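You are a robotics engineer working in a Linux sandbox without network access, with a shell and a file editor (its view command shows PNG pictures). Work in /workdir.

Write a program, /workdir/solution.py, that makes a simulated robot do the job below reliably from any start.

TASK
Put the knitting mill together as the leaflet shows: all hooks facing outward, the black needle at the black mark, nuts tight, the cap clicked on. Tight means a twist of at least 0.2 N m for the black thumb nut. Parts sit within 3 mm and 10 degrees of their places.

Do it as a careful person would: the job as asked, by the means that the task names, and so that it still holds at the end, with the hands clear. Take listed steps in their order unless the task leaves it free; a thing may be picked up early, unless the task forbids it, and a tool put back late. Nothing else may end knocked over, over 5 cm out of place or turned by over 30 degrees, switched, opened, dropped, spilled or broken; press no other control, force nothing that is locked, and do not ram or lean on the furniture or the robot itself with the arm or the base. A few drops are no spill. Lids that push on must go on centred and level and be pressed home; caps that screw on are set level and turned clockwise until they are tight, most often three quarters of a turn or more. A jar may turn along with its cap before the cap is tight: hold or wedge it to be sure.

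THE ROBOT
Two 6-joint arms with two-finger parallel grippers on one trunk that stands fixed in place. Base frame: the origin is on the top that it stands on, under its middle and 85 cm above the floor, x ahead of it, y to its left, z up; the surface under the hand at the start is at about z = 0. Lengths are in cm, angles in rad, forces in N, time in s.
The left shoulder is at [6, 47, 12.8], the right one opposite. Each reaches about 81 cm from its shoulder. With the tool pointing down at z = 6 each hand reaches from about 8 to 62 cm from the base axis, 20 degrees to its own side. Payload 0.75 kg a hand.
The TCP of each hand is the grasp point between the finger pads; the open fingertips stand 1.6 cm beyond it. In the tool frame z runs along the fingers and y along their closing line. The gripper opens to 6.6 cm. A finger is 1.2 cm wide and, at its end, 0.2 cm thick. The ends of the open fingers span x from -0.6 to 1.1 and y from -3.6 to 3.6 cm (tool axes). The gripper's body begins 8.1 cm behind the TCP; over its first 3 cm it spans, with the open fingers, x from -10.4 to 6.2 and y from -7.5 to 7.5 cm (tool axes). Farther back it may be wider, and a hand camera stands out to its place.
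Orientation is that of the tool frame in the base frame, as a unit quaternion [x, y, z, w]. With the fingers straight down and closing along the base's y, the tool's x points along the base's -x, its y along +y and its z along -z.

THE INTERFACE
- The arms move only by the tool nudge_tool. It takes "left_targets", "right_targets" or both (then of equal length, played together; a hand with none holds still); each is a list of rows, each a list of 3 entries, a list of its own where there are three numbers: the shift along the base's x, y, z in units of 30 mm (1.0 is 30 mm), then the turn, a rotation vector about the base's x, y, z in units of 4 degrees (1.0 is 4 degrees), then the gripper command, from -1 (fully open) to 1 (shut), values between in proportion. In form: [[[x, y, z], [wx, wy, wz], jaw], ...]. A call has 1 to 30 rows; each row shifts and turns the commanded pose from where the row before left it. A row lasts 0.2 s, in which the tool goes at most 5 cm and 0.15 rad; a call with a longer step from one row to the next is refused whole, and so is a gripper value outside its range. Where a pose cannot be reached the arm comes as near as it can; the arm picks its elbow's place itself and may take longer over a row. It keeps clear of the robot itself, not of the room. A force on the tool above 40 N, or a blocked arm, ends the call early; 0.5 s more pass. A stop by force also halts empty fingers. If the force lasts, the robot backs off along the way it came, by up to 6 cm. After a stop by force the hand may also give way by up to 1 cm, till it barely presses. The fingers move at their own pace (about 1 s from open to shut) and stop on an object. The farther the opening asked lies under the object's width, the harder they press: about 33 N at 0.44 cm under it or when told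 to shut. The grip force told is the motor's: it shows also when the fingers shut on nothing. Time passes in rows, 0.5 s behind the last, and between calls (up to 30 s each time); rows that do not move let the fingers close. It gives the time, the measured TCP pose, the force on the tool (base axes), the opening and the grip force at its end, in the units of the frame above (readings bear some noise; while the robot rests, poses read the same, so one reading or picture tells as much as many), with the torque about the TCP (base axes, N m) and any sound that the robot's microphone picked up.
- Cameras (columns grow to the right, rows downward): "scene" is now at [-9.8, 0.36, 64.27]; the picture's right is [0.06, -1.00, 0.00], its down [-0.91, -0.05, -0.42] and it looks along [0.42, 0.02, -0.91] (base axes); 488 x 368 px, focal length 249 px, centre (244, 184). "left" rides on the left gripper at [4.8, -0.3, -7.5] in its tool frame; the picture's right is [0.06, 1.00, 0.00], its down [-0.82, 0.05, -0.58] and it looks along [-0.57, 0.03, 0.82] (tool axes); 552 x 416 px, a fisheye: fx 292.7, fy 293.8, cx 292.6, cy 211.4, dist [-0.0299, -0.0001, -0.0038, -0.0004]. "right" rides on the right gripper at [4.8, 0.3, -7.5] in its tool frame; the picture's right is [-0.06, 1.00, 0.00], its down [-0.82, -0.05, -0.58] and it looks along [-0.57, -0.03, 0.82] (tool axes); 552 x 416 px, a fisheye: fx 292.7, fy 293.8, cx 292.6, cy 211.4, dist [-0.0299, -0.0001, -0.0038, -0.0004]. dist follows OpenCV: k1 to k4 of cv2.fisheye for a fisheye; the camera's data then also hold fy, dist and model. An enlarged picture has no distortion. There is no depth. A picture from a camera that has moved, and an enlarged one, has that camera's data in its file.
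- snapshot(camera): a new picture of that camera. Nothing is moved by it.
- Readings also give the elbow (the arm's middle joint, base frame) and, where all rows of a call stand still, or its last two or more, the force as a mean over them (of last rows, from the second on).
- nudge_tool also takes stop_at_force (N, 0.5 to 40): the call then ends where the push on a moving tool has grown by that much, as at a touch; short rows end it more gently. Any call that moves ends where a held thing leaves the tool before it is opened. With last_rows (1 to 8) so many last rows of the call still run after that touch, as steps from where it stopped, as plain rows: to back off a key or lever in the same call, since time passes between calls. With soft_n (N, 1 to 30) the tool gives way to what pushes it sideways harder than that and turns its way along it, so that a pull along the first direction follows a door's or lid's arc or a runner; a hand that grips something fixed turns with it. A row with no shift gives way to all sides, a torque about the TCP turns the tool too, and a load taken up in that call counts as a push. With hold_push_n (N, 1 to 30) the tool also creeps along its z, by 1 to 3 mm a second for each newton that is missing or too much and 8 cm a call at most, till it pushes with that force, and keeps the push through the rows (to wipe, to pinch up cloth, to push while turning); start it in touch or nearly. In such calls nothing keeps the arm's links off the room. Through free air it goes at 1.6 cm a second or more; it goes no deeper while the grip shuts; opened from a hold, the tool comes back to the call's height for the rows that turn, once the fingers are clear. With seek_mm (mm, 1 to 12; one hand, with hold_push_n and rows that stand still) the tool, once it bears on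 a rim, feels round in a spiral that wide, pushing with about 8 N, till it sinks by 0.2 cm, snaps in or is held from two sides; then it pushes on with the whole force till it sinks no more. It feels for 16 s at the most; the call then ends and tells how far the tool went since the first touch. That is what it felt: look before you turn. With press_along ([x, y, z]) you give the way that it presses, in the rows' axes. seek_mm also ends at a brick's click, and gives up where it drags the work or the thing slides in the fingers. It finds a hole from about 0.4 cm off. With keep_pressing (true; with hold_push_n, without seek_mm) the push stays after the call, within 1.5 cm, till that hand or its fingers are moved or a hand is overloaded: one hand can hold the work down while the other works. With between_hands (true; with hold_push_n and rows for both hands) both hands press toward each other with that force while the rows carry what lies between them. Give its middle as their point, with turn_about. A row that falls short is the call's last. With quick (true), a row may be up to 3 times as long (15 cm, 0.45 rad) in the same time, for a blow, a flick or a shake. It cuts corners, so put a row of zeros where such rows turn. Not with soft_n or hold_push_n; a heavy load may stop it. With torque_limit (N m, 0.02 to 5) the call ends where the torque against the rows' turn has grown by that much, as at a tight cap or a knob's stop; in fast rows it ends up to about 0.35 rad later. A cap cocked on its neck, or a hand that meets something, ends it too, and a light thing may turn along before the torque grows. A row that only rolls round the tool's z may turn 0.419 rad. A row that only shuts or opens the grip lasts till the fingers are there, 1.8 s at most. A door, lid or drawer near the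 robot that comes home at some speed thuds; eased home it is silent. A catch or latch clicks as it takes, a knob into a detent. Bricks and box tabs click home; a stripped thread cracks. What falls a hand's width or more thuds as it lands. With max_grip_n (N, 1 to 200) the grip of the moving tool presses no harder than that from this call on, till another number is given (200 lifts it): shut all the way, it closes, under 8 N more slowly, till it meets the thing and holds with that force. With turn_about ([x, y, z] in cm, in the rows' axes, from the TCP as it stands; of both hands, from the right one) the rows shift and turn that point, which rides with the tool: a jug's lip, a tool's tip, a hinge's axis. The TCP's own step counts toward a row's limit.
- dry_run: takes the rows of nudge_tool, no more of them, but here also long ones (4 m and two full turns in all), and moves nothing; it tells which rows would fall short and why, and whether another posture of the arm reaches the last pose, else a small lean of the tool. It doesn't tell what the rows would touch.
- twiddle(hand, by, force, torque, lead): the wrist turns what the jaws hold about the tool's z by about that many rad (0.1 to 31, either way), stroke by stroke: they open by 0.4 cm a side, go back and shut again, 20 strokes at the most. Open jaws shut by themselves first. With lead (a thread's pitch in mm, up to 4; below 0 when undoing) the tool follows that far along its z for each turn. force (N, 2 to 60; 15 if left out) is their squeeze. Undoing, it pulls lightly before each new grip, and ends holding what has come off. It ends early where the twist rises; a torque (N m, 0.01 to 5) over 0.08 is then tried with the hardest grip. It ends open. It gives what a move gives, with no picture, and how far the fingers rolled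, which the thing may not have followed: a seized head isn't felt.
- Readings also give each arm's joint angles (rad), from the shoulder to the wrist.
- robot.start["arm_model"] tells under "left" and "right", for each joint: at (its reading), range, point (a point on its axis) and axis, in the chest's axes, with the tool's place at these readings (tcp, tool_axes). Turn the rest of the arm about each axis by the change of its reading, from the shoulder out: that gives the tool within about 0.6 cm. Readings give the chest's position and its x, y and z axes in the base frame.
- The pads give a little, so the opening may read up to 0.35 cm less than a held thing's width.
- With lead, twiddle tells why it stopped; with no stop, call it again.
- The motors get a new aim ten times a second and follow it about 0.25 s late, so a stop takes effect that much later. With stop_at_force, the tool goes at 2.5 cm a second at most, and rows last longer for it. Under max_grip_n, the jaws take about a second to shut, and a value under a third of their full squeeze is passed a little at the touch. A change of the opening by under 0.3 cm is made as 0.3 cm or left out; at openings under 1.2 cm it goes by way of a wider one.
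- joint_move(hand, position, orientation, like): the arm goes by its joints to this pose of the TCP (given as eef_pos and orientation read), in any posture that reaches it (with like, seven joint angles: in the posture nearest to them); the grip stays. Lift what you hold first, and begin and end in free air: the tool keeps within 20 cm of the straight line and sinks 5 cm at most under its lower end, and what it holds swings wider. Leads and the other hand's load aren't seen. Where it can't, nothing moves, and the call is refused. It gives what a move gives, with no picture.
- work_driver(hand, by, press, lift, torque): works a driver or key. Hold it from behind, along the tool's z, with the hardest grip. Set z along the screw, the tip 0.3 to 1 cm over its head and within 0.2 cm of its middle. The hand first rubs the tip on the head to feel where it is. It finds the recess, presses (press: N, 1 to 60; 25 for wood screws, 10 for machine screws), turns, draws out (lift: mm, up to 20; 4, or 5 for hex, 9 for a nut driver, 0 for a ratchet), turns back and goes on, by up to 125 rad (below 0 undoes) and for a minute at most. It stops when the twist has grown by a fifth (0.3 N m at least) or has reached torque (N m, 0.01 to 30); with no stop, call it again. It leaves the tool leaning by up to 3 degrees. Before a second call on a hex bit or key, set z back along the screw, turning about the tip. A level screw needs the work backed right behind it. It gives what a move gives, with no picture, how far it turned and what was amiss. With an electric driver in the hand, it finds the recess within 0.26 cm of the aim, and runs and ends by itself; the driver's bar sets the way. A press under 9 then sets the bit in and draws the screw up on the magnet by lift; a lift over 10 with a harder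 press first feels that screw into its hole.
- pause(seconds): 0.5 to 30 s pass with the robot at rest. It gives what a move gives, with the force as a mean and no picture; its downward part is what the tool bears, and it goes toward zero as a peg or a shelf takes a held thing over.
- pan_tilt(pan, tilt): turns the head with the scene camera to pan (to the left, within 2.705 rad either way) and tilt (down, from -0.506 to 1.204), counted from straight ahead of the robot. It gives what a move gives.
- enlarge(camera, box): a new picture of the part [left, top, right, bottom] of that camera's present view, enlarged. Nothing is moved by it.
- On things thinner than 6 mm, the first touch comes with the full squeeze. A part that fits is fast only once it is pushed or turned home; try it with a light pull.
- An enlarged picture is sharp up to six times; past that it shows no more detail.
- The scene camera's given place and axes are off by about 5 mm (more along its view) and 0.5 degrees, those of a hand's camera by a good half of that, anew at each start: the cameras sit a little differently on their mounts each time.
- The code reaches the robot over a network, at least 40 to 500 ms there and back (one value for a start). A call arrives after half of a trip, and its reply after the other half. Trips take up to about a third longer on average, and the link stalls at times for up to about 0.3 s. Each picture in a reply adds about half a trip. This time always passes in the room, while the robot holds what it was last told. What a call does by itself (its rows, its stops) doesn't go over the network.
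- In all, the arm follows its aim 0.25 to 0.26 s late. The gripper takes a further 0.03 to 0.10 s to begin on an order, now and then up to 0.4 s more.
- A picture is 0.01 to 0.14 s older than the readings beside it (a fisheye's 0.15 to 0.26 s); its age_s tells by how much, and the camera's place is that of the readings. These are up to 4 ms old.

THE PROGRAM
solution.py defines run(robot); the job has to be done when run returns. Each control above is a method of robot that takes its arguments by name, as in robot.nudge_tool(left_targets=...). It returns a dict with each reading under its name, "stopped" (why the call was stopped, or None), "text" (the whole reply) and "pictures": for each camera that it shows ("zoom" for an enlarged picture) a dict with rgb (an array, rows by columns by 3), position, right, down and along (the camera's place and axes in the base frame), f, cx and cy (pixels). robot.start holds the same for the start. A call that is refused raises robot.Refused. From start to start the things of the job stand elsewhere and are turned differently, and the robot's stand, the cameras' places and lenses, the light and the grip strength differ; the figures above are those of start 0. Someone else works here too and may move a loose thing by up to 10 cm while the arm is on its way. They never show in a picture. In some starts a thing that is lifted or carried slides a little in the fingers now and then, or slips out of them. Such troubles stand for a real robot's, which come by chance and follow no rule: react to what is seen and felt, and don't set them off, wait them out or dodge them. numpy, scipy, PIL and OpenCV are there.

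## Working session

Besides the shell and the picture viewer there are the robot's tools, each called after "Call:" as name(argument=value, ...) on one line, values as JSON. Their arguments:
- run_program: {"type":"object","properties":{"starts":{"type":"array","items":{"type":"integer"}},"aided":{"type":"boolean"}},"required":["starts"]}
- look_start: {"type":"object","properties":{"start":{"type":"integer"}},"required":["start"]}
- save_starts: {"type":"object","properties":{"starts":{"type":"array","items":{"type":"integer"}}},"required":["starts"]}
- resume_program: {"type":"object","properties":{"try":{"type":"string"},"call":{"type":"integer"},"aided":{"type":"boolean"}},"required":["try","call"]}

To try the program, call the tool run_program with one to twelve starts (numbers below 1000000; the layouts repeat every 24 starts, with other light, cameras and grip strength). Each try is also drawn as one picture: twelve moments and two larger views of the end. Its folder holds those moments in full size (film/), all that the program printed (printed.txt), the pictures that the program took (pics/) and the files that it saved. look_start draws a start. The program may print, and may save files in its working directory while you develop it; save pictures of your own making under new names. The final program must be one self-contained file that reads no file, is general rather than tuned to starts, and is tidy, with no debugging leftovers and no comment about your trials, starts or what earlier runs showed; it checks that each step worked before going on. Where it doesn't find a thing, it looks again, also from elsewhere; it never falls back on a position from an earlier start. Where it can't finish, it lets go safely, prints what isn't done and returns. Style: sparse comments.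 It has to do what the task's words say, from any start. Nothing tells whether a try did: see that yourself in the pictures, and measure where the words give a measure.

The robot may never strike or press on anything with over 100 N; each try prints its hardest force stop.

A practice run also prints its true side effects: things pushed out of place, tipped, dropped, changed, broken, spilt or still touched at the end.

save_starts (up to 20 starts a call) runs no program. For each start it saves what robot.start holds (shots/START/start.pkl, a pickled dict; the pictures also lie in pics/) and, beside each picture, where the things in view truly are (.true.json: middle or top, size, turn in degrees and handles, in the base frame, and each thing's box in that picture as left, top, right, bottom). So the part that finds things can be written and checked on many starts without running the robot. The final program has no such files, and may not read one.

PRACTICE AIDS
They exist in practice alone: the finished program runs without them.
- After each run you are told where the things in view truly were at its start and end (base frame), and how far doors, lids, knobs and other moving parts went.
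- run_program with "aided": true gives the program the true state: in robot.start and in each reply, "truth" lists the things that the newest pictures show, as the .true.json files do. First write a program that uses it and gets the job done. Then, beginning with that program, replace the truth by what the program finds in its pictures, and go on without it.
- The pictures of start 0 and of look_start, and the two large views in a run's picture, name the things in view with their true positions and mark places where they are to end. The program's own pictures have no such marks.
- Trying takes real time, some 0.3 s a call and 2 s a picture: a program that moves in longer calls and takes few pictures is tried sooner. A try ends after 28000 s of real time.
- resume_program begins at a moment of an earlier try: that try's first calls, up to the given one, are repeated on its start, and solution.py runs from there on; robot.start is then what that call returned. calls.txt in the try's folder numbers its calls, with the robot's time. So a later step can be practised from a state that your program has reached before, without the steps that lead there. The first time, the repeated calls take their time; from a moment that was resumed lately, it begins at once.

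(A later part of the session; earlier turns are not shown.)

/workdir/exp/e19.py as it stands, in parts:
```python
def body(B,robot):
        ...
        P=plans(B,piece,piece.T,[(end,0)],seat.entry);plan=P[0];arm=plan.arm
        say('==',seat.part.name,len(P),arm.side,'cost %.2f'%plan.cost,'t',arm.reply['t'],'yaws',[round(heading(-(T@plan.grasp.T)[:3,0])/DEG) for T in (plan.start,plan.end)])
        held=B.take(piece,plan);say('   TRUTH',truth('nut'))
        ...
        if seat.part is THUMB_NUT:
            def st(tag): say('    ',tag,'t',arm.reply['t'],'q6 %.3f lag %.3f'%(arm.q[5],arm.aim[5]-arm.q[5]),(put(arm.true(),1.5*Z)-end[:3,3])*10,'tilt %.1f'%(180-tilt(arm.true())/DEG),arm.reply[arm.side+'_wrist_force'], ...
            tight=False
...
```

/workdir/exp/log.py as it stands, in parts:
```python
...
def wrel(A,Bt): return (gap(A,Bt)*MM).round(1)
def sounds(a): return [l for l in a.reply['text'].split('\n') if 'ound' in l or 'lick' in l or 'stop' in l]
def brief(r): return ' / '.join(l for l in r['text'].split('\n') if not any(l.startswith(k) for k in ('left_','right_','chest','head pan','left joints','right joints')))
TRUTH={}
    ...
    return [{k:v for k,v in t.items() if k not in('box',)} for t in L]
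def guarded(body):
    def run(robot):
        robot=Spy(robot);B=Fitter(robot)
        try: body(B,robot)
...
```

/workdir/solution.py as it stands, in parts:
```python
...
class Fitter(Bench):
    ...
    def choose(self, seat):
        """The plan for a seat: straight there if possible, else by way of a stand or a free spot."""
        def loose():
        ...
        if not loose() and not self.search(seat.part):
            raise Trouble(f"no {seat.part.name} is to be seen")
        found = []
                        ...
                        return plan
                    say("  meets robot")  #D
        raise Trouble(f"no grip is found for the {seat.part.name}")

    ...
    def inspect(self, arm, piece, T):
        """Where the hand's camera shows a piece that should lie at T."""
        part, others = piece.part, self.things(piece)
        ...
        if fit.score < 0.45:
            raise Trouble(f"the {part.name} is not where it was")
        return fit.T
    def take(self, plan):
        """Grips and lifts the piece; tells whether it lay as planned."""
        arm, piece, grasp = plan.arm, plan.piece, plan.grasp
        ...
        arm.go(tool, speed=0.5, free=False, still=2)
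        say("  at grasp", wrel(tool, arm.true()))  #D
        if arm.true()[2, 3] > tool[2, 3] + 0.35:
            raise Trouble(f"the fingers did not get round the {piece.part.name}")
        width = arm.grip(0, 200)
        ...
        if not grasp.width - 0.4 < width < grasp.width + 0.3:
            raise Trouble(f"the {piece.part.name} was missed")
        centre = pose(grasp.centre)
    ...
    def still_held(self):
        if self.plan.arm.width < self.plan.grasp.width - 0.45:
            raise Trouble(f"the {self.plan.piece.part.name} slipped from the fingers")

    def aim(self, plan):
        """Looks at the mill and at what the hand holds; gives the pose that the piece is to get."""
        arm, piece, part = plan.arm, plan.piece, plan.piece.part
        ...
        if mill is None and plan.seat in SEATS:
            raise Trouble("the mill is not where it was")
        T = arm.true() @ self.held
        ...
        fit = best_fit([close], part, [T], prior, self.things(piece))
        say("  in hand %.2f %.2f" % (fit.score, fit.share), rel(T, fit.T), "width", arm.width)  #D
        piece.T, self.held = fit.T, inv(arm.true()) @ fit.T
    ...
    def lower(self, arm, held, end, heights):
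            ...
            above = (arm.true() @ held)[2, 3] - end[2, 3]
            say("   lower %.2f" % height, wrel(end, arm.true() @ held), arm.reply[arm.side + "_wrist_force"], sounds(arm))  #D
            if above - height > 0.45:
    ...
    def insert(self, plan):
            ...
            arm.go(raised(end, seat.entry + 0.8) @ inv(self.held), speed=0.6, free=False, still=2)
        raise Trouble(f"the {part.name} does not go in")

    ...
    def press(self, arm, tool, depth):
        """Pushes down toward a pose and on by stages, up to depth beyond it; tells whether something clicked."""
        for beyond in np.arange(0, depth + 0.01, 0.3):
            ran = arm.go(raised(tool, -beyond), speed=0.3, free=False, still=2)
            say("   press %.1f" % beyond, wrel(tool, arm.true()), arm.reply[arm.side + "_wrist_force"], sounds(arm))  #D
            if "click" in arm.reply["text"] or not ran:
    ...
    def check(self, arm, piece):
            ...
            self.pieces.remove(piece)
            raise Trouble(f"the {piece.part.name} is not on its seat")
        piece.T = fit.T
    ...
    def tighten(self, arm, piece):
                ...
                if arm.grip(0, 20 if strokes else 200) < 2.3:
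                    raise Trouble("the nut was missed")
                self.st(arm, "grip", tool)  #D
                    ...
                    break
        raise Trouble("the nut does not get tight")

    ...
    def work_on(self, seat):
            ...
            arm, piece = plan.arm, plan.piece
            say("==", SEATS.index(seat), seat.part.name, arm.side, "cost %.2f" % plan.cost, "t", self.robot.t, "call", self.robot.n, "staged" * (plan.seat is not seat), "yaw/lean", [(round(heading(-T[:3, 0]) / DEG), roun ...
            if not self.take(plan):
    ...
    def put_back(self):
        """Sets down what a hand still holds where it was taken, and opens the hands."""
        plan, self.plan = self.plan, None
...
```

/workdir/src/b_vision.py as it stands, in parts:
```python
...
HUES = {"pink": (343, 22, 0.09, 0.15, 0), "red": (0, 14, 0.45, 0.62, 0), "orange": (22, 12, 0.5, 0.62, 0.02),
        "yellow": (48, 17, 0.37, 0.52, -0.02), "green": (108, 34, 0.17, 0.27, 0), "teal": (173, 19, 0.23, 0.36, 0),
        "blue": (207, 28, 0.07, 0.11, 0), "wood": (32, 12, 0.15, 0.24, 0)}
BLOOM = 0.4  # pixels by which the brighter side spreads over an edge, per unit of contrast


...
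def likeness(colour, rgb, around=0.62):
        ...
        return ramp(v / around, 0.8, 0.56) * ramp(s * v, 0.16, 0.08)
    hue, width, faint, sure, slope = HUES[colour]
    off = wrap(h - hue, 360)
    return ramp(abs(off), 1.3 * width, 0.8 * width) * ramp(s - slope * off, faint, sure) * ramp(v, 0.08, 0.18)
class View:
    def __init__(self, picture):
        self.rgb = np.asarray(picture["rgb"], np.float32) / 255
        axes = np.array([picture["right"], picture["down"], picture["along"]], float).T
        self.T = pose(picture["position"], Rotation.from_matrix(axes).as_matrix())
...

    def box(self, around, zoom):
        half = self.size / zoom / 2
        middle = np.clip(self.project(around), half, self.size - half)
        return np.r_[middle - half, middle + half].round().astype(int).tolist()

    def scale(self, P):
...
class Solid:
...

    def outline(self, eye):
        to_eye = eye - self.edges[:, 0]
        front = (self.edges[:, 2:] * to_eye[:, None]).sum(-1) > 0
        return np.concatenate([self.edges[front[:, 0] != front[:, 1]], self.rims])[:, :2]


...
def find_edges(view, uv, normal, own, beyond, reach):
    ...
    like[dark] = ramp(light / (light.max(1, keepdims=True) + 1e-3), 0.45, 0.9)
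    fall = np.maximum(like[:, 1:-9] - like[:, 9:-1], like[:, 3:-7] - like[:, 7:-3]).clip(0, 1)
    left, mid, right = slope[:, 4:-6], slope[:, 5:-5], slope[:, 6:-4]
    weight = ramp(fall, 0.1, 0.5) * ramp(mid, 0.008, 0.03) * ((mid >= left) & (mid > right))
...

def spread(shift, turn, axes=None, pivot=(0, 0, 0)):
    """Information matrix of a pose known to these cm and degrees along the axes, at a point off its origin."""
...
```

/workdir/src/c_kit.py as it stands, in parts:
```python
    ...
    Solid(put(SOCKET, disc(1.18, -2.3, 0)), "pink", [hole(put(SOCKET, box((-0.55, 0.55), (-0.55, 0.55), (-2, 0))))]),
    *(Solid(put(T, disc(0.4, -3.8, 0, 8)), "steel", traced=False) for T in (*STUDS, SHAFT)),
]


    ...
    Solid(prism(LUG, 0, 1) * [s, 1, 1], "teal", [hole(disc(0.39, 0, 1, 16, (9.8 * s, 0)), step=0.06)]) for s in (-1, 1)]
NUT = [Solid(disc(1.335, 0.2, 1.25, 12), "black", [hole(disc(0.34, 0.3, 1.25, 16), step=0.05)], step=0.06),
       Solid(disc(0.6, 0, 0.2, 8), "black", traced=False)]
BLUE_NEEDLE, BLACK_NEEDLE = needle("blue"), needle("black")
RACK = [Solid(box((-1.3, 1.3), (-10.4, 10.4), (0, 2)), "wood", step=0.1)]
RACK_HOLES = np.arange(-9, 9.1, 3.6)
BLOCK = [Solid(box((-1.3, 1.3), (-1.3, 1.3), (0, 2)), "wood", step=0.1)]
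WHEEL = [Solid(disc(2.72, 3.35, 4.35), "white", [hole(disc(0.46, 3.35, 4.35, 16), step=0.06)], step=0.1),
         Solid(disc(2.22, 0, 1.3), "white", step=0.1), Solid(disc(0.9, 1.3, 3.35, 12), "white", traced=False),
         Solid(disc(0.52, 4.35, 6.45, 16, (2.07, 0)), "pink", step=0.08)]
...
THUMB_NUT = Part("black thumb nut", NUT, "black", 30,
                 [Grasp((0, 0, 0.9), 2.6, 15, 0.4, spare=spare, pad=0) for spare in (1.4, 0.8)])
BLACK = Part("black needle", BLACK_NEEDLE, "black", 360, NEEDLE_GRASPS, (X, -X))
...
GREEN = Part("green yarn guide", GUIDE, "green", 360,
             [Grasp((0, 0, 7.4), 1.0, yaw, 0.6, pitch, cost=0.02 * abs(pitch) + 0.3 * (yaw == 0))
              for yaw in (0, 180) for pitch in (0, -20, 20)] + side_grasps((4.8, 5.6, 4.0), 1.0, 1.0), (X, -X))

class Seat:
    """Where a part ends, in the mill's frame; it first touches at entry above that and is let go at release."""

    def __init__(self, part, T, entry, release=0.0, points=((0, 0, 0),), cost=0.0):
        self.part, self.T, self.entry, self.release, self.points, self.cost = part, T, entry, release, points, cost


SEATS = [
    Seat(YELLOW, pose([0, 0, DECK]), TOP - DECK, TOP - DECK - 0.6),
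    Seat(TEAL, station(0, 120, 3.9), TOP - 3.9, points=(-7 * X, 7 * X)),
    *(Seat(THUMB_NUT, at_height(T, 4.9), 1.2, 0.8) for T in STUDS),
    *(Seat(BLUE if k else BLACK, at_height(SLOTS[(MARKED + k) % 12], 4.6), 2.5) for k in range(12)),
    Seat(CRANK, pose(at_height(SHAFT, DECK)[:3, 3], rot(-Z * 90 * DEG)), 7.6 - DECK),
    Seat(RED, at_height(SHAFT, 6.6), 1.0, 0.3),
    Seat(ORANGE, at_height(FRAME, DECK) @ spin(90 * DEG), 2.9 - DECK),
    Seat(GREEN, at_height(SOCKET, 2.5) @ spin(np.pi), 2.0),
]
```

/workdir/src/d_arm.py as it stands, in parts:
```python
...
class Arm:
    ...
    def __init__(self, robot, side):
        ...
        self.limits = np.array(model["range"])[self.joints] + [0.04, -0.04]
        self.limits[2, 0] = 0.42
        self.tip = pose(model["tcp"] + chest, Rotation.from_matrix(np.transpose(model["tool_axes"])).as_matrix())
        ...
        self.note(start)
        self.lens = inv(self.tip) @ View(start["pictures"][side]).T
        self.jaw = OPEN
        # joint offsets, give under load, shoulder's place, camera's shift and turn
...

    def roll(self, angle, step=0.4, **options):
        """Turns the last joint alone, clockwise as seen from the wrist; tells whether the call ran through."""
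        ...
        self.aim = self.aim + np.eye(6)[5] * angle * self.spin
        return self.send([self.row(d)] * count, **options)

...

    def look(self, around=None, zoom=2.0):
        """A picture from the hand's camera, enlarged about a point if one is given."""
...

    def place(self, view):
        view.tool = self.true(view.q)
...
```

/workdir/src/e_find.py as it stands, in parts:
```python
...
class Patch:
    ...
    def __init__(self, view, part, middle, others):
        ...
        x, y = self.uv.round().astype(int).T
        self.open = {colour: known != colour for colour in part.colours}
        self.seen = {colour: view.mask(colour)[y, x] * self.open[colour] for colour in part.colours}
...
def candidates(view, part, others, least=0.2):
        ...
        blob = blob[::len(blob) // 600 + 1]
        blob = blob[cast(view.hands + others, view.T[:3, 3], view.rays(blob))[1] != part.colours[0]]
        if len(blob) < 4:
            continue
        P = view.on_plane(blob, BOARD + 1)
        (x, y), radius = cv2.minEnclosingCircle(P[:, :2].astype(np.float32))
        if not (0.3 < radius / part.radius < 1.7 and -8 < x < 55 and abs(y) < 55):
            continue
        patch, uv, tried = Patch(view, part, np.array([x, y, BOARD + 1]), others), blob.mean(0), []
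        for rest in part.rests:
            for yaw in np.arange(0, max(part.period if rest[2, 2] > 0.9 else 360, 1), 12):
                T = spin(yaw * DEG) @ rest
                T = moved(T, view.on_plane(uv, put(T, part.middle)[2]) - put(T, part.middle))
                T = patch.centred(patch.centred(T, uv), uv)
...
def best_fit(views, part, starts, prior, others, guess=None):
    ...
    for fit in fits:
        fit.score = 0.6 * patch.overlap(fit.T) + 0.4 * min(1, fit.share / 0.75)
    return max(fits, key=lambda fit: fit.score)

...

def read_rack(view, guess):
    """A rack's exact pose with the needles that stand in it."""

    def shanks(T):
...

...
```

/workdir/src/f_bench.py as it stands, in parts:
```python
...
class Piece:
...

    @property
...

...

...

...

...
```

View /workdir/tmp/m.png

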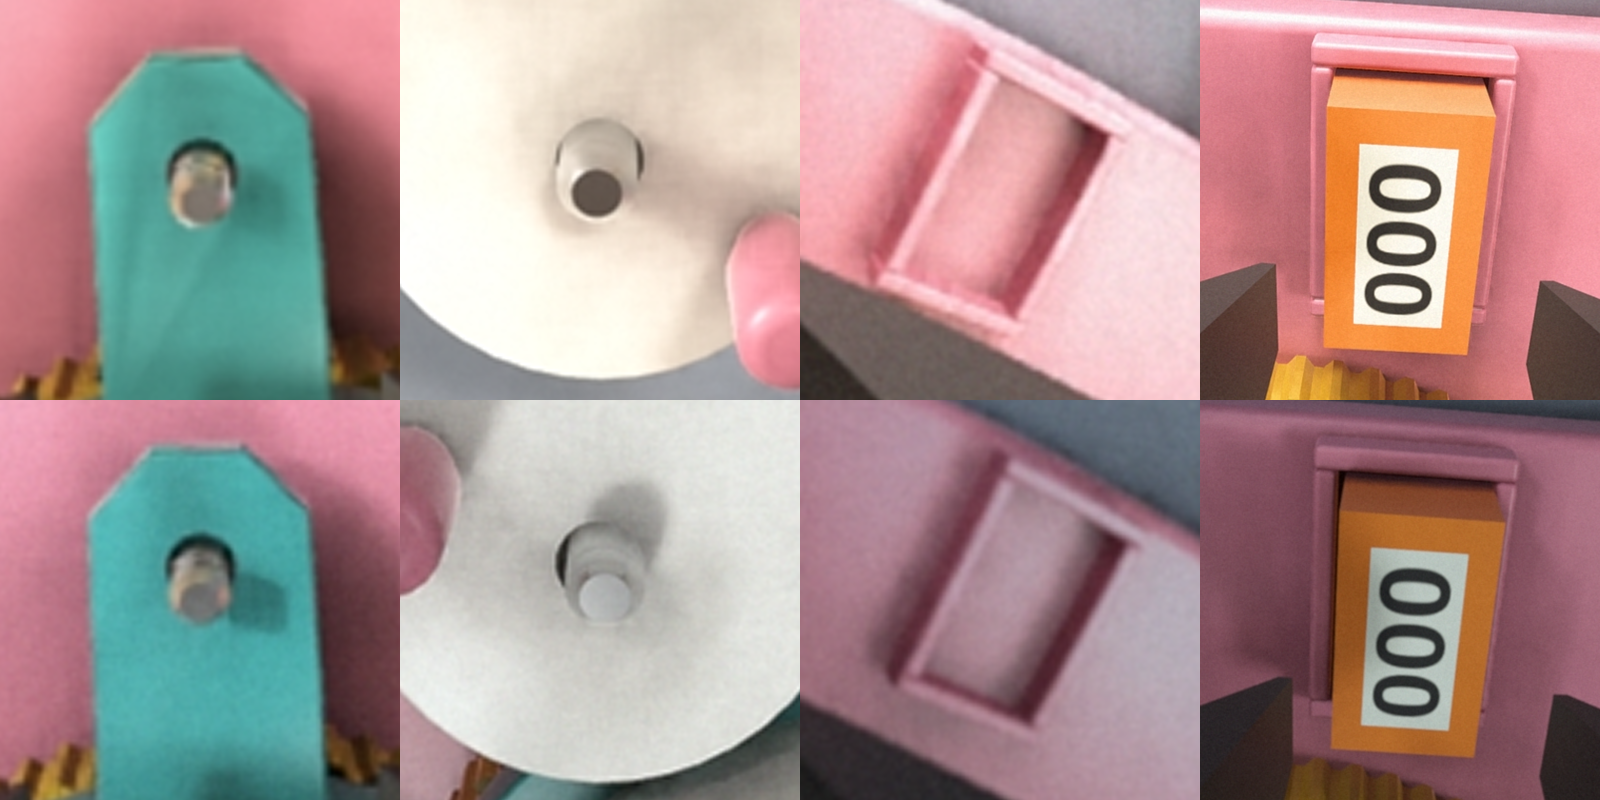

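```bash
cd /workdir && mkdir -p tmp/src020 && cp src/*.py tmp/src020/ && python3 - <<'E'
import re
def sub(f,old,new,n=1):
    s=open(f).read();assert s.count(old)>=1,(f,old);assert n==0 or s.count(old)==n,(f,old,s.count(old));open(f,'w').write(s.replace(old,new))
V='src/b_vision.py'
sub(V,'''"teal": (173, 19, 0.23, 0.36, 0),
        "blue": (207, 28, 0.07, 0.11, 0), "wood": (32, 12, 0.15, 0.24, 0)}
''','''"teal": (173, 19, 0.23, 0.36, 0),
        "wood": (32, 12, 0.15, 0.24, 0)}
GREY = np.array([0.93, 1.0, 1.065])  # the board's colour, to which each camera is balanced
''')
sub(V,'''    hue, width, faint, sure, slope = HUES[colour]
''','''    if colour == "blue":
        return ramp(abs(h - 205), 34, 22) * ramp((rgb[..., 1] - rgb[..., 0]) / (v + 0.03), 0.09, 0.125) * ramp(v, 0.08, 0.18)
    hue, width, faint, sure, slope = HUES[colour]
''')
sub(V,'''    def __init__(self, picture):
        self.rgb = np.asarray(picture["rgb"], np.float32) / 255
''','''    def __init__(self, picture, gain=1.0):
        self.rgb = np.minimum(np.asarray(picture["rgb"]) / 255 * gain, 1).astype(np.float32)
''')
sub(V,'''    def box(self, around, zoom):
        half = self.size / zoom / 2
        middle = np.clip(self.project(around), half, self.size - half)
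        return np.r_[middle - half, middle + half].round().astype(int).tolist()
''','''    def box(self, P, zoom):
        """The part of the picture that holds the points, for an enlargement by zoom at most."""
        uv = self.project(np.atleast_2d(P))
        half = np.clip(0.6 * np.ptp(uv, axis=0).max() + 6, self.size / zoom / 2, self.size / 2)
        middle = np.clip((uv.min(0) + uv.max(0)) / 2, half, self.size - half)
        return np.r_[middle - half, middle + half].round().astype(int).tolist()

    def clear(self, P, things):
        """Which points are in the picture and not hidden."""
        rays = P - self.T[:3, 3]
        depth = cast(self.hands + things, self.T[:3, 3], unit(rays))[0]
        return self.shows(self.project(P)) & (depth > np.linalg.norm(rays, axis=1) - 0.1)
''')
sub(V,'''    def outline(self, eye):
        to_eye = eye - self.edges[:, 0]
        front = (self.edges[:, 2:] * to_eye[:, None]).sum(-1) > 0
        return np.concatenate([self.edges[front[:, 0] != front[:, 1]], self.rims])[:, :2]
''','''    def outline(self, eye, creases=False):
        to_eye = eye - self.edges[:, 0]
        front = (self.edges[:, 2:] * to_eye[:, None]).sum(-1) > 0
        sharp = creases & front[:, 0] & ((self.edges[:, 2] * self.edges[:, 3]).sum(1) < 0.8)
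        return np.concatenate([self.edges[sharp | (front[:, 0] != front[:, 1])], self.rims])[:, :2]
''')
sub(V,'''    fall = np.maximum(like[:, 1:-9] - like[:, 9:-1], like[:, 3:-7] - like[:, 7:-3]).clip(0, 1)
''','''    behind = np.zeros(slope.shape)
    for colour in set(beyond) & set(HUES):
        rows = (beyond == colour) & np.isin(own, ("blue", "black"))
        if rows.any():
            behind[rows] = -likeness(colour, rgb[rows])
    fall = np.max([np.maximum(a[:, 1:-9] - a[:, 9:-1], a[:, 3:-7] - a[:, 7:-3]) for a in (like, behind)], 0)
''')
sub(V,'''def spread(shift''','''def align(view, shape, T, others, reach=0.3):
    """The level shift that lays a shape's edges on the strongest in a view, and how far it stands out."""
    edges = np.concatenate([s.outline(put(inv(T), view.T[:3, 3]), True) for s in shape])
    P, run = put(T, edges[:, 0]), edges[:, 1] @ T[:3, :3].T
    clear = view.clear(P, [(shape, T)] + others)
    if clear.mean() < 0.25:
        return np.zeros(3), 0.0
    P, run, width = P[clear], run[clear], 0.025 * view.scale(P[0])
    normal = unit(view.project(P + 0.1 * run) - view.project(P))[:, ::-1] * [width, -width]
    steps = np.arange(-reach, reach + 0.01, 0.02)
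    shifts = np.array([(x, y, 0) for x in steps for y in steps])
    uv = view.project(P + shifts[:, None])
    light = np.log(cv2.GaussianBlur(view.rgb, (0, 0), width) + 0.1)
    a, b = (cv2.remap(light, *np.moveaxis(np.float32(uv + k * normal), -1, 0), cv2.INTER_LINEAR) for k in (1, -1))
    score = np.sqrt(np.linalg.norm(a - b, axis=2)).mean(1)
    return shifts[score.argmax()], float(score.max() / np.median(score))


def spread(shift''')

K='src/c_kit.py'
sub(K,'''    *(Solid(put(T, disc(0.4, -3.8, 0, 8)), "steel", traced=False) for T in (*STUDS, SHAFT)),
]
''','''    *(Solid(put(T, disc(0.28, -3.8, -0.1, 8)), "steel", traced=False) for T in (*STUDS, SHAFT)),
    *(Solid(box(x, (-0.35, 0.35), (TOP - 0.5, TOP + 0.02)), "black", traced=False) for x in ((-5.85, -5.3), (-4.3, -3.68))),
]
STUD_END = [Solid(np.r_[disc(0.3, -0.9, -0.08, 24), disc(0.22, -0.08, 0, 24)], "steel", step=0.04)]
SHAFT_END = [Solid(np.r_[disc(0.4, -1, -0.15, 24), disc(0.25, -0.15, 0, 24)], "steel", step=0.04)]
FRAME_BARS = [Solid(box((-1.35, 1.35), (-1.95, 1.95), (-0.65, 0)), "pink", step=0.1,
                    holes=[hole(box((-1.1, 1.1), (-1.7, 1.7), (-0.65, 0)), step=0.1)])]
SOCKET_TOP = [Solid(disc(1.18, -1, 0), "pink", [hole(box((-0.55, 0.55), (-0.55, 0.55), (-2, 0)), step=0.04)])]
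''')
sub(K,'''NUT = [Solid(disc(1.335, 0.2, 1.25, 12), "black", [hole(disc(0.34, 0.3, 1.25, 16), step=0.05)], step=0.06),
       Solid(disc(0.6, 0, 0.2, 8), "black", traced=False)]''','''NUT = [Solid(disc(1.34, 0.45, 1.5, 12), "black", [hole(disc(0.34, 0.5, 1.5, 16), step=0.05)], step=0.06),
       Solid(disc(0.6, 0, 0.45, 8), "black", traced=False)]''')
sub(K,'''RACK = [Solid(box((-1.3, 1.3), (-10.4, 10.4), (0, 2)), "wood", step=0.1)]
RACK_HOLES = np.arange(-9, 9.1, 3.6)
''','''RACK_HOLES = np.arange(-9, 9.1, 3.6)
RACK = [Solid(box((-1.3, 1.3), (-10.4, 10.4), (0, 2)), "wood", step=0.1,
              holes=[hole(box((-0.45, 0.45), (y - 0.35, y + 0.35), (0.1, 2)), step=0.1) for y in RACK_HOLES])]
''')
sub(K,'Grasp((0, 0, 0.9), 2.6, 15, 0.4, spare=spare, pad=0)','Grasp((0, 0, 1.0), 2.65, 15, 0.55, spare=spare, pad=0)')
sub(K,'cost=0.02 * abs(pitch) + 0.3 * (yaw == 0))','cost=0.02 * abs(pitch) + 1.0 * (yaw == 180))')
s=open(K).read();i=s.index('class Seat:')
s=s[:i]+'''class Seat:
    """Where a part ends, in the mill's frame.

    The part first touches at entry above that and is let go at release. The hand's
    camera sees the landmark, a (shape, pose) pair, with the part held at lookout above the entry.
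    """

    def __init__(self, part, T, entry, release=0.0, landmark=None, lookout=1.3, cost=0.0):
        self.part, self.T, self.entry, self.release, self.cost = part, T, entry, release, cost
        self.landmark, self.lookout = landmark, lookout


SEATS = [
    Seat(YELLOW, pose([0, 0, DECK]), TOP - DECK, TOP - DECK - 0.6),
    Seat(TEAL, station(0, 120, 3.9), TOP - 3.9),
    *(Seat(THUMB_NUT, at_height(T, 4.9), 1.15, 0.55, (STUD_END, T), 4.2) for T in STUDS),
    *(Seat(BLUE if k else BLACK, at_height(SLOTS[(MARKED + k) % 12], 4.6), 2.5, lookout=3.3) for k in range(12)),
    Seat(CRANK, pose(at_height(SHAFT, DECK)[:3, 3], rot(-Z * 90 * DEG)), 7.6 - DECK),
    Seat(RED, at_height(SHAFT, 6.6), 1.0, 0.3, (SHAFT_END, SHAFT), 3.2),
    Seat(ORANGE, at_height(FRAME, DECK) @ spin(90 * DEG), 2.9 - DECK, 0.0, (FRAME_BARS, FRAME), 3.5),
    Seat(GREEN, at_height(SOCKET, 2.5) @ spin(np.pi), 2.0, 0.0, (SOCKET_TOP, SOCKET), 3.5),
]


'''
open(K,'w').write(s)

A='src/d_arm.py'
sub(A,'self.limits[2, 0] = 0.42','self.limits[[2, 4], 0] = 0.42, 0.25  # clear of the stretched elbow and the straight wrist')
sub(A,'''        self.lens = inv(self.tip) @ View(start["pictures"][side]).T
''','''        self.whole, self.gain = View(start["pictures"][side]), np.ones(3)
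        self.lens = inv(self.tip) @ self.whole.T
''')
s=open(A).read();i=s.index('    def look(self');j=s.index('    def place(self')
s=s[:i]+'''    def look(self, around=None, zoom=4.0):
        """A picture from the hand's camera, enlarged about some points if they leave room for that."""
        self.whole.T = self.true() @ self.mount()
        box = None if around is None else self.whole.box(around, zoom)
        if box is None or box[2] - box[0] > 0.75 * self.whole.size[0]:
            view = View(self.robot.snapshot(camera=self.side)["pictures"][self.side], self.gain)
            self.read = view.T @ inv(self.lens)
        else:
            view = View(self.robot.enlarge(camera=self.side, box=box)["pictures"]["zoom"], self.gain)
            self.read = moved(self.read, view.T[:3, 3] - (self.read @ self.lens)[:3, 3])
        self.q = self.solve(self.read, self.q)
        view.q, view.crop, view.fingers = self.q, inv(self.read @ self.lens) @ view.T, fingers(self.width)
        return self.place(view)

'''+s[j:]
open(A,'w').write(s)
sub(A,'''    def roll(self, angle, step=0.4, **options):''','''    def roll(self, angle, step=0.4, still=0, **options):''')
sub(A,'''return self.send([self.row(d)] * count, **options)''','''return self.send([self.row(d)] * count + [self.row()] * still, **options)''')

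F='src/e_find.py'
sub(F,'''self.open = {colour: known != colour for colour in part.colours}''','''self.open = {colour: np.where(known == "hole", "black", known) != colour for colour in part.colours}''')
s=open(F).read();i=s.index('def read_rack')
s=s[:i]+'''def read_rack(view, guess):
    """A rack's exact pose with the needles that stand in it."""

    def shanks(T, heights):
        points = box((-0.2, 0.2), (-0.1, 0.1), heights)
        rgb = np.array([view.sample(view.project(put(T, points + Y * at))[None]).mean((0, 1))
                        for y in RACK_HOLES for at in (y, y - 1.8 * np.sign(y))])
        red, _, blue = (rgb[::2] / np.median(rgb[1::2], axis=0)).T
        return np.maximum(blue - red, 1 - red), blue

    def needles(T):
        away = spin(np.pi * (T[0, 0] > 0))
        return [(BLUE if blue > 0.75 else BLACK, T @ pose([0, y, 0]) @ away)
                for y, contrast, blue in zip(RACK_HOLES, *shanks(T, (3.8, 4.2, 4.6))) if contrast > 0.3]

    rack = max((guess @ pose([x, y, 0]) for x in (0, -0.3, 0.3) for y in np.arange(-1.8, 1.8, 0.1)),
               key=lambda T: shanks(T, (2.0, 2.3))[0].sum())
    shape = RACK + [Solid(put(inv(rack) @ T, box((-0.4, 0.4), (-0.3, 0.3), (2, 5))), part.colours[0], step=0.08)
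                    for part, T in needles(rack)]
    fit = Fit([view], shape, rack, spread([0.5, 0.5, 0.03], [0.1, 0.1, 2]), reaches=(7, 4, 2.5, 2))
    return fit, needles(fit.T)


'''
open(F,'w').write(s)
sub(F,'''        blob = blob[cast(view.hands + others, view.T[:3, 3], view.rays(blob))[1] != part.colours[0]]
        if len(blob) < 4:
            continue
        P = view.on_plane(blob, BOARD + 1)
''','''        depth, known = cast(view.hands + others, view.T[:3, 3], view.rays(blob))
        under = np.maximum(view.T[2, 3] + view.rays(blob)[:, 2] * depth, BOARD)
        new = np.where(known == "hole", "black", known) != part.colours[0]
        if new.sum() < 4:
            continue
        blob, floor = blob[new], np.percentile(under[new], 30)
        P = view.on_plane(blob, floor + 1)
''')
sub(F,'''np.array([x, y, BOARD + 1]), others)''','''np.array([x, y, floor + 1]), others)''')
sub(F,'''T = spin(yaw * DEG) @ rest
''','''T = spin(yaw * DEG) @ raised(rest, floor - BOARD)
''')
sub(F,'''        fit.score = 0.6 * patch.overlap(fit.T) + 0.4 * min(1, fit.share / 0.75)
''','''        fit.score, fit.cover = 0.6 * patch.overlap(fit.T) + 0.4 * min(1, fit.share / 0.75), patch.cover(fit.T)
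''')

B='src/f_bench.py'
sub(B,'''        self.holder''' if False else '''        self.seat = None
''','''        self.seat, self.home, self.turned = None, False, 0.0
''')
sub(B,'''        self.holders, self.pieces, self.parked = [], [], set()
''','''        self.holders, self.pieces, self.parked, self.gain = [], [], set(), np.ones(3)
''')
sub(B,'''["pictures"]["scene"])
''','''["pictures"]["scene"], self.gain)
''')
sub(B,'''            view = View(self.robot.enlarge(camera="scene", box=self.wide.box(around, zoom))["pictures"]["zoom"])
''','''            view = View(self.robot.enlarge(camera="scene", box=self.wide.box(around, zoom))["pictures"]["zoom"], self.gain)
''')
sub(B,'''    def park(self''','''    def balance(self, view):
        """The gains that give the board its usual colour in a view."""
        P = np.array([(x, y, BOARD) for x in np.arange(-9, 8, 0.5) for y in np.arange(-22, 22, 0.5)])
        P = put(self.mill, P[MILL[1].inset(P) < -1.5])
        rgb = view.sample(view.project(P[view.clear(P, self.things())])[None])[0]
        rgb = rgb[(np.ptp(rgb, axis=1) < 0.25 * rgb.max(1)) & (rgb.max(1) < 0.97)]
        return GREY / np.median(rgb / rgb[:, 1:2], axis=0) if len(rgb) > 50 else np.ones(3)

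    def park(self''')
sub(B,'''                    self.wide.T = self.head_error @ self.wide.T
                    return
''','''                    self.wide.T = self.head_error @ self.wide.T
                    self.gain = self.balance(self.wide)
                    self.scene()
                    return
''')
sub(B,'''    def missing(self''','''    def review(self):
        """Forgets the pieces that the head's camera no longer shows on the mill."""
        view = self.scene(put(self.mill, 5 * Z), 3.5)
        for piece in [piece for piece in self.pieces if piece.holder is MILL]:
            fit = best_fit([view], piece.part, [piece.T], spread(0.12, 1.5), self.things(piece))
            say("  review", piece.part.name, "%.2f %.2f" % (fit.cover, fit.score), wrel(piece.T, fit.T))  #D
            if fit.cover < 0.35:
                self.pieces.remove(piece)

    def missing(self''')
sub(B,'''        s, good = arm.sign, 0
''','''        s, gains = arm.sign, []
''')
sub(B,'''            if good < 2:
                arm.see_fingers(view)
            good += self.see_mill(arm, view, rough=good < 3) is not None
        self.park(arm)
        if good < 4:
            raise Trouble(f"the {arm.side} camera does not show the mill well enough")
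''','''            if len(gains) < 2:
                arm.see_fingers(view)
            if self.see_mill(arm, view, rough=len(gains) < 3) is not None:
                gains.append(self.balance(view))
            keep(view, "calib", arm)  #D
        self.park(arm)
        if len(gains) < 4:
            raise Trouble(f"the {arm.side} camera does not show the mill well enough")
        arm.gain = arm.gain * np.median(gains, axis=0)
        say("  gain", arm.gain, self.gain)  #D
''')
sub(B,'''close = enlarge(middle, np.clip(110 / part.radius / view.scale(middle), 1.3, 6))''','''close = enlarge(middle, np.clip(110 / part.radius / view.scale(middle), 1.4, 6))''')

P='src/g_plan.py'
sub(P,'''    if high is None or abs(q[4]) < 0.3:''','''    if high is None:''')
sub(P,'''seat.entry + 2, near[seat])''','''seat.entry + seat.lookout + 0.5, near[seat])''')
sub(P,'''        return [Seat(GREEN, SEATS[-1].T @ spin(a * DEG), SEATS[-1].entry, cost=2) for a in (90, 180, 270)]''',
'''        socket = SEATS[-1]
        return [Seat(GREEN, socket.T @ spin(a * DEG), socket.entry, 0.0, socket.landmark, socket.lookout, cost=2)
                for a in (90, 180, 270)]''')
E
cat > src/h_work.py <<'E'
# ---------------------------------------------------------------- the work

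TWIST, ENOUGH = 0.29, 0.23  # N m beyond the wrist's own friction: aimed at, and taken when the fingers slip
THREAD = 12 * np.pi  # rad from the thread's start down to the lug
NUDGES = [(0, 0), (0, 0), *(0.13 * radial(a * DEG)[:2] for a in (0, 180, 90, 270))]


class Fitter(Bench):

    def __init__(self, robot):
        super().__init__(robot)
        self.plan, self.gripped, self.held = None, None, None

    def choose(self, seat):
        """The plan for a seat: straight there if possible, else by way of a stand or a free spot."""
        def loose():
            return sorted((p for p in self.pieces if p.part is seat.part and p.seat is None), key=lambda p: p.middle[1])

        if not loose() and not self.search(seat.part):
            raise Trouble(f"no {seat.part.name} is to be seen")
        found = []
        for places, limit in ((lambda p: [seat], 2.5), (lambda p: stands(self, p), 6),
                              (lambda p: free_spots(self, p, seat), np.inf)):
            for piece in loose():
                seats = places(piece)
                found = sorted(found + (plans(self, piece, piece.T, seats) if seats else []), key=lambda plan: plan.cost)
                while found and found[0].cost < limit:
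                    plan = found.pop(0)
                    tool = plan.start @ plan.grasp.T
                    if tool[0, 3] > 16 or not plan.arm.meets_robot(*self.route(plan.arm, plan.arm.true(), tool)):
                        return plan
                    say("  meets robot")  #D
        raise Trouble(f"no grip is found for the {seat.part.name}")

    def close_look(self, arm, part, T, also=()):
        view = arm.look(np.concatenate([put(T, part.corners), *also]), 3.5)
        keep(view, part.name, arm, T0=T, mill=self.mill)  #D
        return view

    def inspect(self, arm, piece, T):
        """Where the hand's camera shows a piece that should lie at T."""
        part, others = piece.part, self.things(piece)
        view = self.close_look(arm, part, T)
        if piece.holder is not None:
            prior = spread([0.12, 0.12, 0.05], [0.7, 0.7, 2], pivot=6 * Z)
            fit = best_fit([view], part, [T, T @ spin(np.pi)], prior, others)
        else:
            fit = self.set_down([view], part, best_fit([view], part, [T], self.resting(part, T, 0.5), others).T, others)
        say("  inspect %.2f %.2f %.2f" % (fit.score, fit.share, fit.cover), wrel(T, fit.T))  #D
        if fit.score < 0.4:
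            raise Trouble(f"the {part.name} is not where it was")
        return fit.T

    def take(self, plan):
        """Grips and lifts the piece; tells whether it lay as planned."""
        arm, piece, grasp = plan.arm, plan.piece, plan.grasp
        arm.jaw = grasp.opening
        self.travel(arm, raised(plan.start @ grasp.T, HOVER))
        piece.T = self.inspect(arm, piece, plan.start)
        off = gap(plan.start, piece.T)
        if norm(off[:2]) > 0.8 or norm(off[3:]) > 20 * DEG:
            return False
        plan.start, tool = piece.T, piece.T @ grasp.T
        arm.sink(raised(tool, 0.6), 0.9, 0.12, tries=3)
        arm.go(tool, speed=0.5, free=False, still=2)
        say("  at grasp", wrel(tool, arm.true()))  #D
        if arm.true()[2, 3] > tool[2, 3] + 0.35:
            raise Trouble(f"the fingers did not get round the {piece.part.name}")
        width = arm.grip(0, 200)
        say("  width", width, wrel(tool, arm.true()))  #D
        if not grasp.width - 0.4 < width < grasp.width + 0.3:
            raise Trouble(f"the {piece.part.name} was missed")
        centre = pose(grasp.centre)
        nominal = inv(grasp.T) @ centre
        self.gripped = moved(nominal, gap(nominal, inv(arm.true()) @ piece.T @ centre) * [1, 0, 1, 0, 1, 0]) @ inv(centre)
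        piece.holder, self.plan, self.held = arm, plan, self.gripped
        arm.go(raised(tool, 2.6), speed=0.6, free=False)
        self.still_held()
        return True

    def still_held(self):
        if self.plan.arm.width < self.plan.grasp.width - 0.45:
            raise Trouble(f"the {self.plan.piece.part.name} slipped from the fingers")

    def see_held(self, plan, view):
        """Measures the piece's pose in the hand: as it was gripped, unless it has clearly slid."""
        piece, tool = plan.piece, plan.arm.true()
        T, others = tool @ self.gripped, self.things(piece)
        lever, swivel = T[:3, :3] @ plan.grasp.centre, 5 if piece.part in (YELLOW, THUMB_NUT, CRANK, RED) else 1.2
        pivot = pose(T[:3, 3] + lever, tool[:3, :3])
        slides = [pivot @ pose([x, 0, z], rot(Y * a * DEG)) @ inv(pivot) @ T
                  for x, z, a in ((0, 0, 0), (0, 0.4, 0), (0.3, 0, 0), (-0.3, 0, 0), (0, 0, 7), (0, 0, -7))]
        fit = best_fit([view], piece.part, [T], spread([0.1, 0.06, 0.1], [0.5, 2, swivel], tool, lever), others)
        slid = best_fit([view], piece.part, slides, spread([0.3, 0.06, 0.4], [0.5, 7, swivel], tool, lever), others, T)
        say("  in hand %.2f %.2f" % (fit.score, fit.share), rel(T, fit.T), "slid %.2f" % slid.score, rel(T, slid.T), "width", plan.arm.width)  #D
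        if slid.score > fit.score + 0.08:
            fit, self.gripped = slid, inv(tool) @ slid.T
        piece.T, self.held = fit.T, inv(tool) @ fit.T

    def aim(self, plan):
        """Looks at the mill and at what the hand holds; gives the pose that the piece is to get."""
        arm, piece, seat = plan.arm, plan.piece, plan.seat
        self.still_held()
        views = [arm.look()]
        keep(views[0], "wide", arm, mill=self.mill, T0=arm.true() @ self.held)  #D
        if piece.part not in (YELLOW, TEAL):
            mouth = put(self.mill @ seat.T, disc(1.6, seat.entry, seat.entry, 8))
            views.append(self.close_look(arm, piece.part, arm.true() @ self.held, [mouth]))
        piece.T = arm.true() @ self.held
        mill = self.see_mill(arm, *views)
        self.see_held(plan, views[-1])
        if seat.T[2, 3] < BOARD + 1:
            return self.mill @ seat.T @ plan.turn
        if mill is None or norm(gap(self.mill @ seat.T, mill @ seat.T)[:3]) > 0.7:
            raise Trouble("the mill is not where it was")
        if seat.landmark is not None:
            shape, T = seat.landmark
            shift, clarity = align(views[-1], shape, mill @ T, [(piece.part.shape, piece.T)])
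            say("   landmark %.2f" % clarity, shift * 10)  #D
            keep(views[-1], "landmark", arm, T0=piece.T, mill=mill, seat=piece.part.name, L=mill @ T)  #D
            mill = moved(mill, shift * (clarity > 1.15))
        return mill @ seat.T @ plan.turn

    def lower(self, arm, end, heights):
        """Takes the held piece down by stages until something bears it; gives its height over the end."""
        for height in heights:
            arm.go(raised(end, height) @ inv(self.held), speed=0.5, free=False, still=2)
            above = (arm.true() @ self.held)[2, 3] - end[2, 3]
            say("   lower %.2f" % height, wrel(end, arm.true() @ self.held), arm.reply[arm.side + "_wrist_force"], sounds(arm))  #D
            if above - height > 0.45:
                break
        return above

    def insert(self, plan):
        arm, seat, part = plan.arm, plan.seat, plan.piece.part
        end = self.mill @ seat.T @ plan.turn
        self.travel(arm, raised(end, seat.entry + seat.lookout) @ inv(self.held), put(self.held, part.corners), plan.piece)
        heights = [*np.arange(seat.entry - 0.25, seat.release + 0.3, -1.1), seat.release, seat.release - 0.3]
        for nudge in NUDGES:
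            end = moved(self.aim(plan), nudge)
            if part is THUMB_NUT and (tilt(plan.piece.T) > 5 * DEG or norm(self.held[:2, 3]) > 0.3):
                raise Trouble("the nut sits askew in the fingers")
            points = put(self.held, [-7 * X, 7 * X] if part is TEAL else [0 * X])
            arm.sink(raised(end, seat.entry + 0.3) @ inv(self.held), 0.5, 0.06, points)
            above = self.lower(arm, end, heights)
            self.still_held()
            if above < max(seat.release + 0.25, seat.entry - 0.35 if part is RED else 0):
                return end
            arm.go(raised(end, seat.entry + seat.lookout) @ inv(self.held), speed=0.8, free=False, still=3)
        raise Trouble(f"the {part.name} does not go in")

    def let_go(self, arm):
        tool = arm.true()
        arm.ease()
        arm.grip(min(OPEN, arm.width + 0.85))
        back = tool @ pose(-HOVER * Z)
        if arm.reaches(back):
            arm.go(back, speed=1.0, free=False, still=2)

    def press(self, arm, tool, depth):
        """Pushes down toward a pose and on by stages, up to depth beyond it; tells whether something clicked."""
        for beyond in np.arange(0, depth + 0.01, 0.3):
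            ran = arm.go(raised(tool, -beyond), speed=0.3, free=False, still=2)
            say("   press %.1f" % beyond, wrel(tool, arm.true()), arm.reply[arm.side + "_wrist_force"], sounds(arm))  #D
            if "click" in arm.reply["text"] or not ran:
                break
        return "click" in arm.reply["text"]

    def carry(self, plan):
        """Takes the held piece to the plan's seat; a nut is started on its thread and stays in the fingers."""
        arm, piece, seat = plan.arm, plan.piece, plan.seat
        end = self.insert(plan)
        if piece.part is RED:
            self.press(arm, end @ inv(self.held), 1.5)
        piece.T, self.plan = end, None
        piece.holder = MILL if seat.T[2, 3] > BOARD + 1 else RACK if seat.entry else None
        piece.seat = seat if seat in SEATS else None
        if piece.part is THUMB_NUT:
            arm.roll(1.5, 0.2)
            arm.ease()
            piece.turned = 1.5
        else:
            self.let_go(arm)

    def check(self, arm, piece):
        view = self.close_look(arm, piece.part, piece.T)
        starts = [raised(piece.T, z) for z in np.arange(0, piece.seat.entry + 0.3, 0.8)]
        fit = best_fit([view], piece.part, starts, spread([0.08, 0.08, 0.3], [1.5, 1.5, 3]), self.things(piece))
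        say("  check %.2f %.2f %.2f" % (fit.score, fit.share, fit.cover), wrel(piece.T, fit.T))  #D
        if fit.cover < 0.4 or fit.T[2, 3] > piece.T[2, 3] + 0.7:
            raise Trouble(f"the {piece.part.name} is not on its seat")

    def centre_on(self, arm, piece, pad, clearance):
        """Brings the open fingers round a nut on its stud, pad cm along them and clearance above the lug."""
        T = raised(self.mill @ piece.seat.T, 0.6 * max(0, 1 - piece.turned / THREAD))
        tool = arm.true()
        starts = [moved(T, s * (tool[:3, 3] - T[:3, 3]) * [1, 1, 0]) @ spin(a * DEG) for a in (-10, 0, 10) for s in (0, 1)]
        fit = best_fit([self.close_look(arm, THUMB_NUT, T)], THUMB_NUT, starts, spread([0.3, 0.3, 0.1], [0.5, 0.5, 15]),
                       self.things(piece))
        say("  centre %.2f %.2f %.2f" % (fit.score, fit.share, fit.cover), wrel(T, fit.T), wrel(tool, fit.T)[:2])  #D
        if fit.score < 0.45:
            raise Trouble("the nut is not on its stud")
        place = [*fit.T[:2, 3], piece.seat.T[2, 3] + 1.5 + clearance]
        goal = hand_pose(place, heading(-tool[:3, 0]) / DEG) @ pose(-pad * X)
        if norm(gap(tool, goal)[:2]) > 0.08 or abs(gap(tool, goal)[2]) > 0.15:
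            arm.go(raised(goal, 0.6), speed=1.0)
            arm.sink(goal, 0.3, 0.07, tries=3)
            arm.ease()
        return goal

    def run_down(self, arm, piece, drag):
        """Turns a nut stroke by stroke until the twist rises; notes in drag the torque of free strokes."""
        tool = None
        for stroke in range(12):
            arm.grip(4.1)
            look = stroke % 3 == 0 or norm(gap(tool, arm.true())[:3]) > 0.25
            arm.roll(-2.8 - arm.q[5] * arm.spin, still=3 * look)
            if look:
                tool = self.centre_on(arm, piece, 0.0, 0.6)
            if arm.grip(0, 20) < 2.3:
                raise Trouble("the nut was missed")
            before, fast = arm.q[5], np.clip(THREAD - 2 - piece.turned, 0, 5.6)
            ran = all(arm.roll(angle, step, torque_limit=limit)
                      for angle, step, limit in ((fast, 0.4, 0.2), (5.6 - fast, 0.1, 0.12)) if angle > 0.05)
            piece.turned += abs(arm.q[5] - before)
            self.st(arm, "roll %.1f" % piece.turned, tool)  #D
            if not ran:
                return
            drag.append(arm.reply[arm.side + "_torque"][2])
        raise Trouble("the nut does not come to rest on the lug")

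    def cinch(self, arm, piece, drag):
        """Turns a nut on in small steps with the hardest grip; gives the greatest twist that it took."""
        arm.grip(4.1)
        arm.roll(-1.5 - arm.q[5] * arm.spin, still=3)
        tool = self.centre_on(arm, piece, 0.35, 0.35)
        width, torques, twist = arm.grip(0, 200), [], 0.0
        while len(torques) < 30 and twist < TWIST and arm.width > max(width - 0.06, 2.3):
            arm.roll(0.03, still=3)
            self.st(arm, "fine", tool)  #D
            torques.append(arm.reply[arm.side + "_torque"][2])
            if len(torques) >= 3:
                twist = max(twist, np.mean(torques[-3:]) - np.mean(drag))
            if len(torques) > 9 and twist < 0.07:
                break
        piece.turned += 0.03 * len(torques)
        arm.roll(-0.03)
        say("  twist %.2f drag %.2f" % (twist, np.mean(drag)))  #D
        return twist

    def tighten(self, arm, piece):
        if arm in self.parked:
            arm.jaw = 4.1
            self.travel(arm, hand_pose(put(self.mill @ piece.seat.T, 4 * Z), -70 * arm.sign), but=piece)
        drag, twist = [0.07], 0.0
        for attempt in range(4):
            if twist < 0.07:
                self.run_down(arm, piece, drag)
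            twist = max(twist, self.cinch(arm, piece, drag))
            if twist >= (ENOUGH if attempt else TWIST):
                self.let_go(arm)
                return
        raise Trouble("the nut does not get tight")

    def st(self, arm, tag, tool):  #D
        say("    ", tag, "q6 %.3f lag %.3f" % (arm.q[5], arm.aim[5] - arm.q[5]), wrel(tool, arm.true())[:3], arm.reply[arm.side + "_wrist_force"], arm.reply[arm.side + "_torque"][2], arm.width, sounds(arm))  #D

    def work_on(self, seat):
        """One go at a seat."""
        piece = next((p for p in self.pieces if p.seat is seat), None)
        arm = self.arms[int(seat.T[1, 3] < 0)]
        if piece is None:
            plan = self.choose(seat)
            arm, piece = plan.arm, plan.piece
            say("==", SEATS.index(seat), seat.part.name, arm.side, "cost %.2f" % plan.cost, "t", self.robot.t, "call", self.robot.n, "staged" * (plan.seat is not seat), "yaw/lean", [(round(heading(-T[:3, 0]) / DEG), round(180 - tilt(T) / DEG)) for T in (plan.start @ plan.grasp.T, self.mill @ plan.seat.T @ plan.turn @ plan.grasp.T)])  #D
            if not self.take(plan):
                return
            self.carry(plan)
            if plan.seat is not seat:
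                return
            if seat.part is not THUMB_NUT:
                self.check(arm, piece)
        if seat.part is THUMB_NUT:
            self.tighten(arm, piece)
            self.track_mill()
        piece.home = True

    def put_back(self):
        """Sets down what a hand still holds where it was taken, and opens the hands."""
        plan, self.plan = self.plan, None
        if plan is not None and plan.arm.width > plan.grasp.width - 0.45:
            arm, tool = plan.arm, plan.start @ inv(self.held)
            self.travel(arm, raised(tool, HOVER), put(self.held, plan.piece.part.corners), plan.piece)
            arm.sink(raised(tool, 2.3), 0.5, 0.06, put(self.held, [0 * X]))
            self.lower(arm, plan.start, (1.7, 1.0, 0.4, 0))
        for arm in self.arms:
            if arm not in self.parked:
                self.let_go(arm)

    def open_seats(self):
        return [seat for seat in SEATS if not any(piece.seat is seat and piece.home for piece in self.pieces)]

    def take_stock(self):
        self.put_back()
        self.track_mill()
        self.review()
        self.survey()

    def prepare(self):
        self.find_mill()
        self.survey()
        for arm in self.arms:
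            self.calibrate(arm)

    def assemble(self):
        goes = dict.fromkeys(SEATS, 0)
        while self.open_seats():
            seat = self.open_seats()[0]
            checkpoint(self, SEATS.index(seat))  #D
            goes[seat] += 1
            if goes[seat] > 6:
                raise Trouble(f"the {seat.part.name} could not be fitted")
            try:
                self.work_on(seat)
            except Trouble as trouble:
                say("!!", trouble, "t", self.robot.t, "call", self.robot.n, [sounds(a) for a in self.arms])  #D
                self.take_stock()
            if not self.open_seats():
                self.track_mill()
                self.review()
E
python3 - <<'E'
s=open('/workdir/exp/log.py').read()
s=s.replace("def sounds(a): return [l for l in a.reply['text'].split('\\n') if 'ound' in l or 'lick' in l or 'stop' in l]",
"def sounds(a): return [l[:90] for l in a.reply['text'].split('\\n')[0:] if not l.startswith(('left_','right_','chest','head pan','left joints','right joints','t:','stops so far')) and l.strip() and l not in QUIET]\nQUIET=set()")
s+='''
def table():
    G=globals();T={}
    for k,v in list(G.items()):
        if isinstance(v,Part):
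            T['part '+k]=v
            for i,g in enumerate(v.grasps): T.setdefault('grasp %s %d'%(k,i),g)
    for k in ('MILL','RACK','BLOCK'): T[k]=G[k]
    for i,s in enumerate(SEATS): T['seat %d'%i]=s
    return T
def checkpoint(B,k):
    ids={id(v):n for n,v in table().items()};ids[id(B.robot)]='robot'
    class P(pickle.Pickler):
        def persistent_id(s,o): return ids.get(id(o)) or ('class '+o.__name__ if isinstance(o,type) and globals().get(o.__name__) is o else None)
    wide,B.wide=B.wide,None;d=dict(wide.__dict__);d['rgb']=(wide.rgb*255).astype(np.uint8)
    for a in B.arms: a.whole.rgb=None;a.reply={k:v for k,v in a.reply.items() if k!='pictures'}
    P(open('ck%d.pkl'%B.robot.n,'wb')).dump((B.__dict__,d));B.wide=wide
    say('# ck seat',k,'call',B.robot.n)
def restore(path,robot):
    T=table();T['robot']=robot
    class U(pickle.Unpickler):
        def persistent_load(s,n): return globals()[n[6:]] if n.startswith('class ') else T[n]
    st,d=U(open(path,'rb')).load();B=Fitter.__new__(Fitter);B.__dict__.update(st)
    B.wide=View.__new__(View);B.wide.__dict__.update(d);B.wide.rgb=d['rgb'].astype(np.float32)/255
    robot.n=int(path.split('ck')[-1][:-4]);return B
'''
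s=s.replace("def guarded(body):","def guarded(body,ck=None):").replace("robot=Spy(robot);B=Fitter(robot)","robot=Spy(robot);B=restore(ck,robot) if ck else Fitter(robot)")
open('/workdir/exp/log.py','w').write(s)
E
python3 - <<'E'
import pickle,glob
for f in sorted(glob.glob('/workdir/runs/020_start6/lag.pkl')):
    L=pickle.load(open(f,'rb'));print([l[3] for l in L if isinstance(l[1],str)][3][-120:])
print(pickle.load(open('/workdir/shots/0/start.pkl','rb'))['text'][:300])
E
```

```text
.0, 1.148]
stopped in row 9 (left hand): the torque grew by the amount asked; the commanded pose is now the measured one
t: 0.0
left_eef_pos: [28.99, 30.22, 35.56]
left_orientation: [0.0, 1.0, 0.003, -0.003]
left_wrist_force: [0.0, 0.0, 0.1]
left_torque: [0.01, 0.02, 0.0]
left_grip_width: 6.6
left_grasp_force: 0.0
left_joint angles: [0.63, -0.157, 0.0, 1.309, 0.0, 1.998, 0.628]
left_elbow: [7.0, 46.3, 43.41]
right_eef
```

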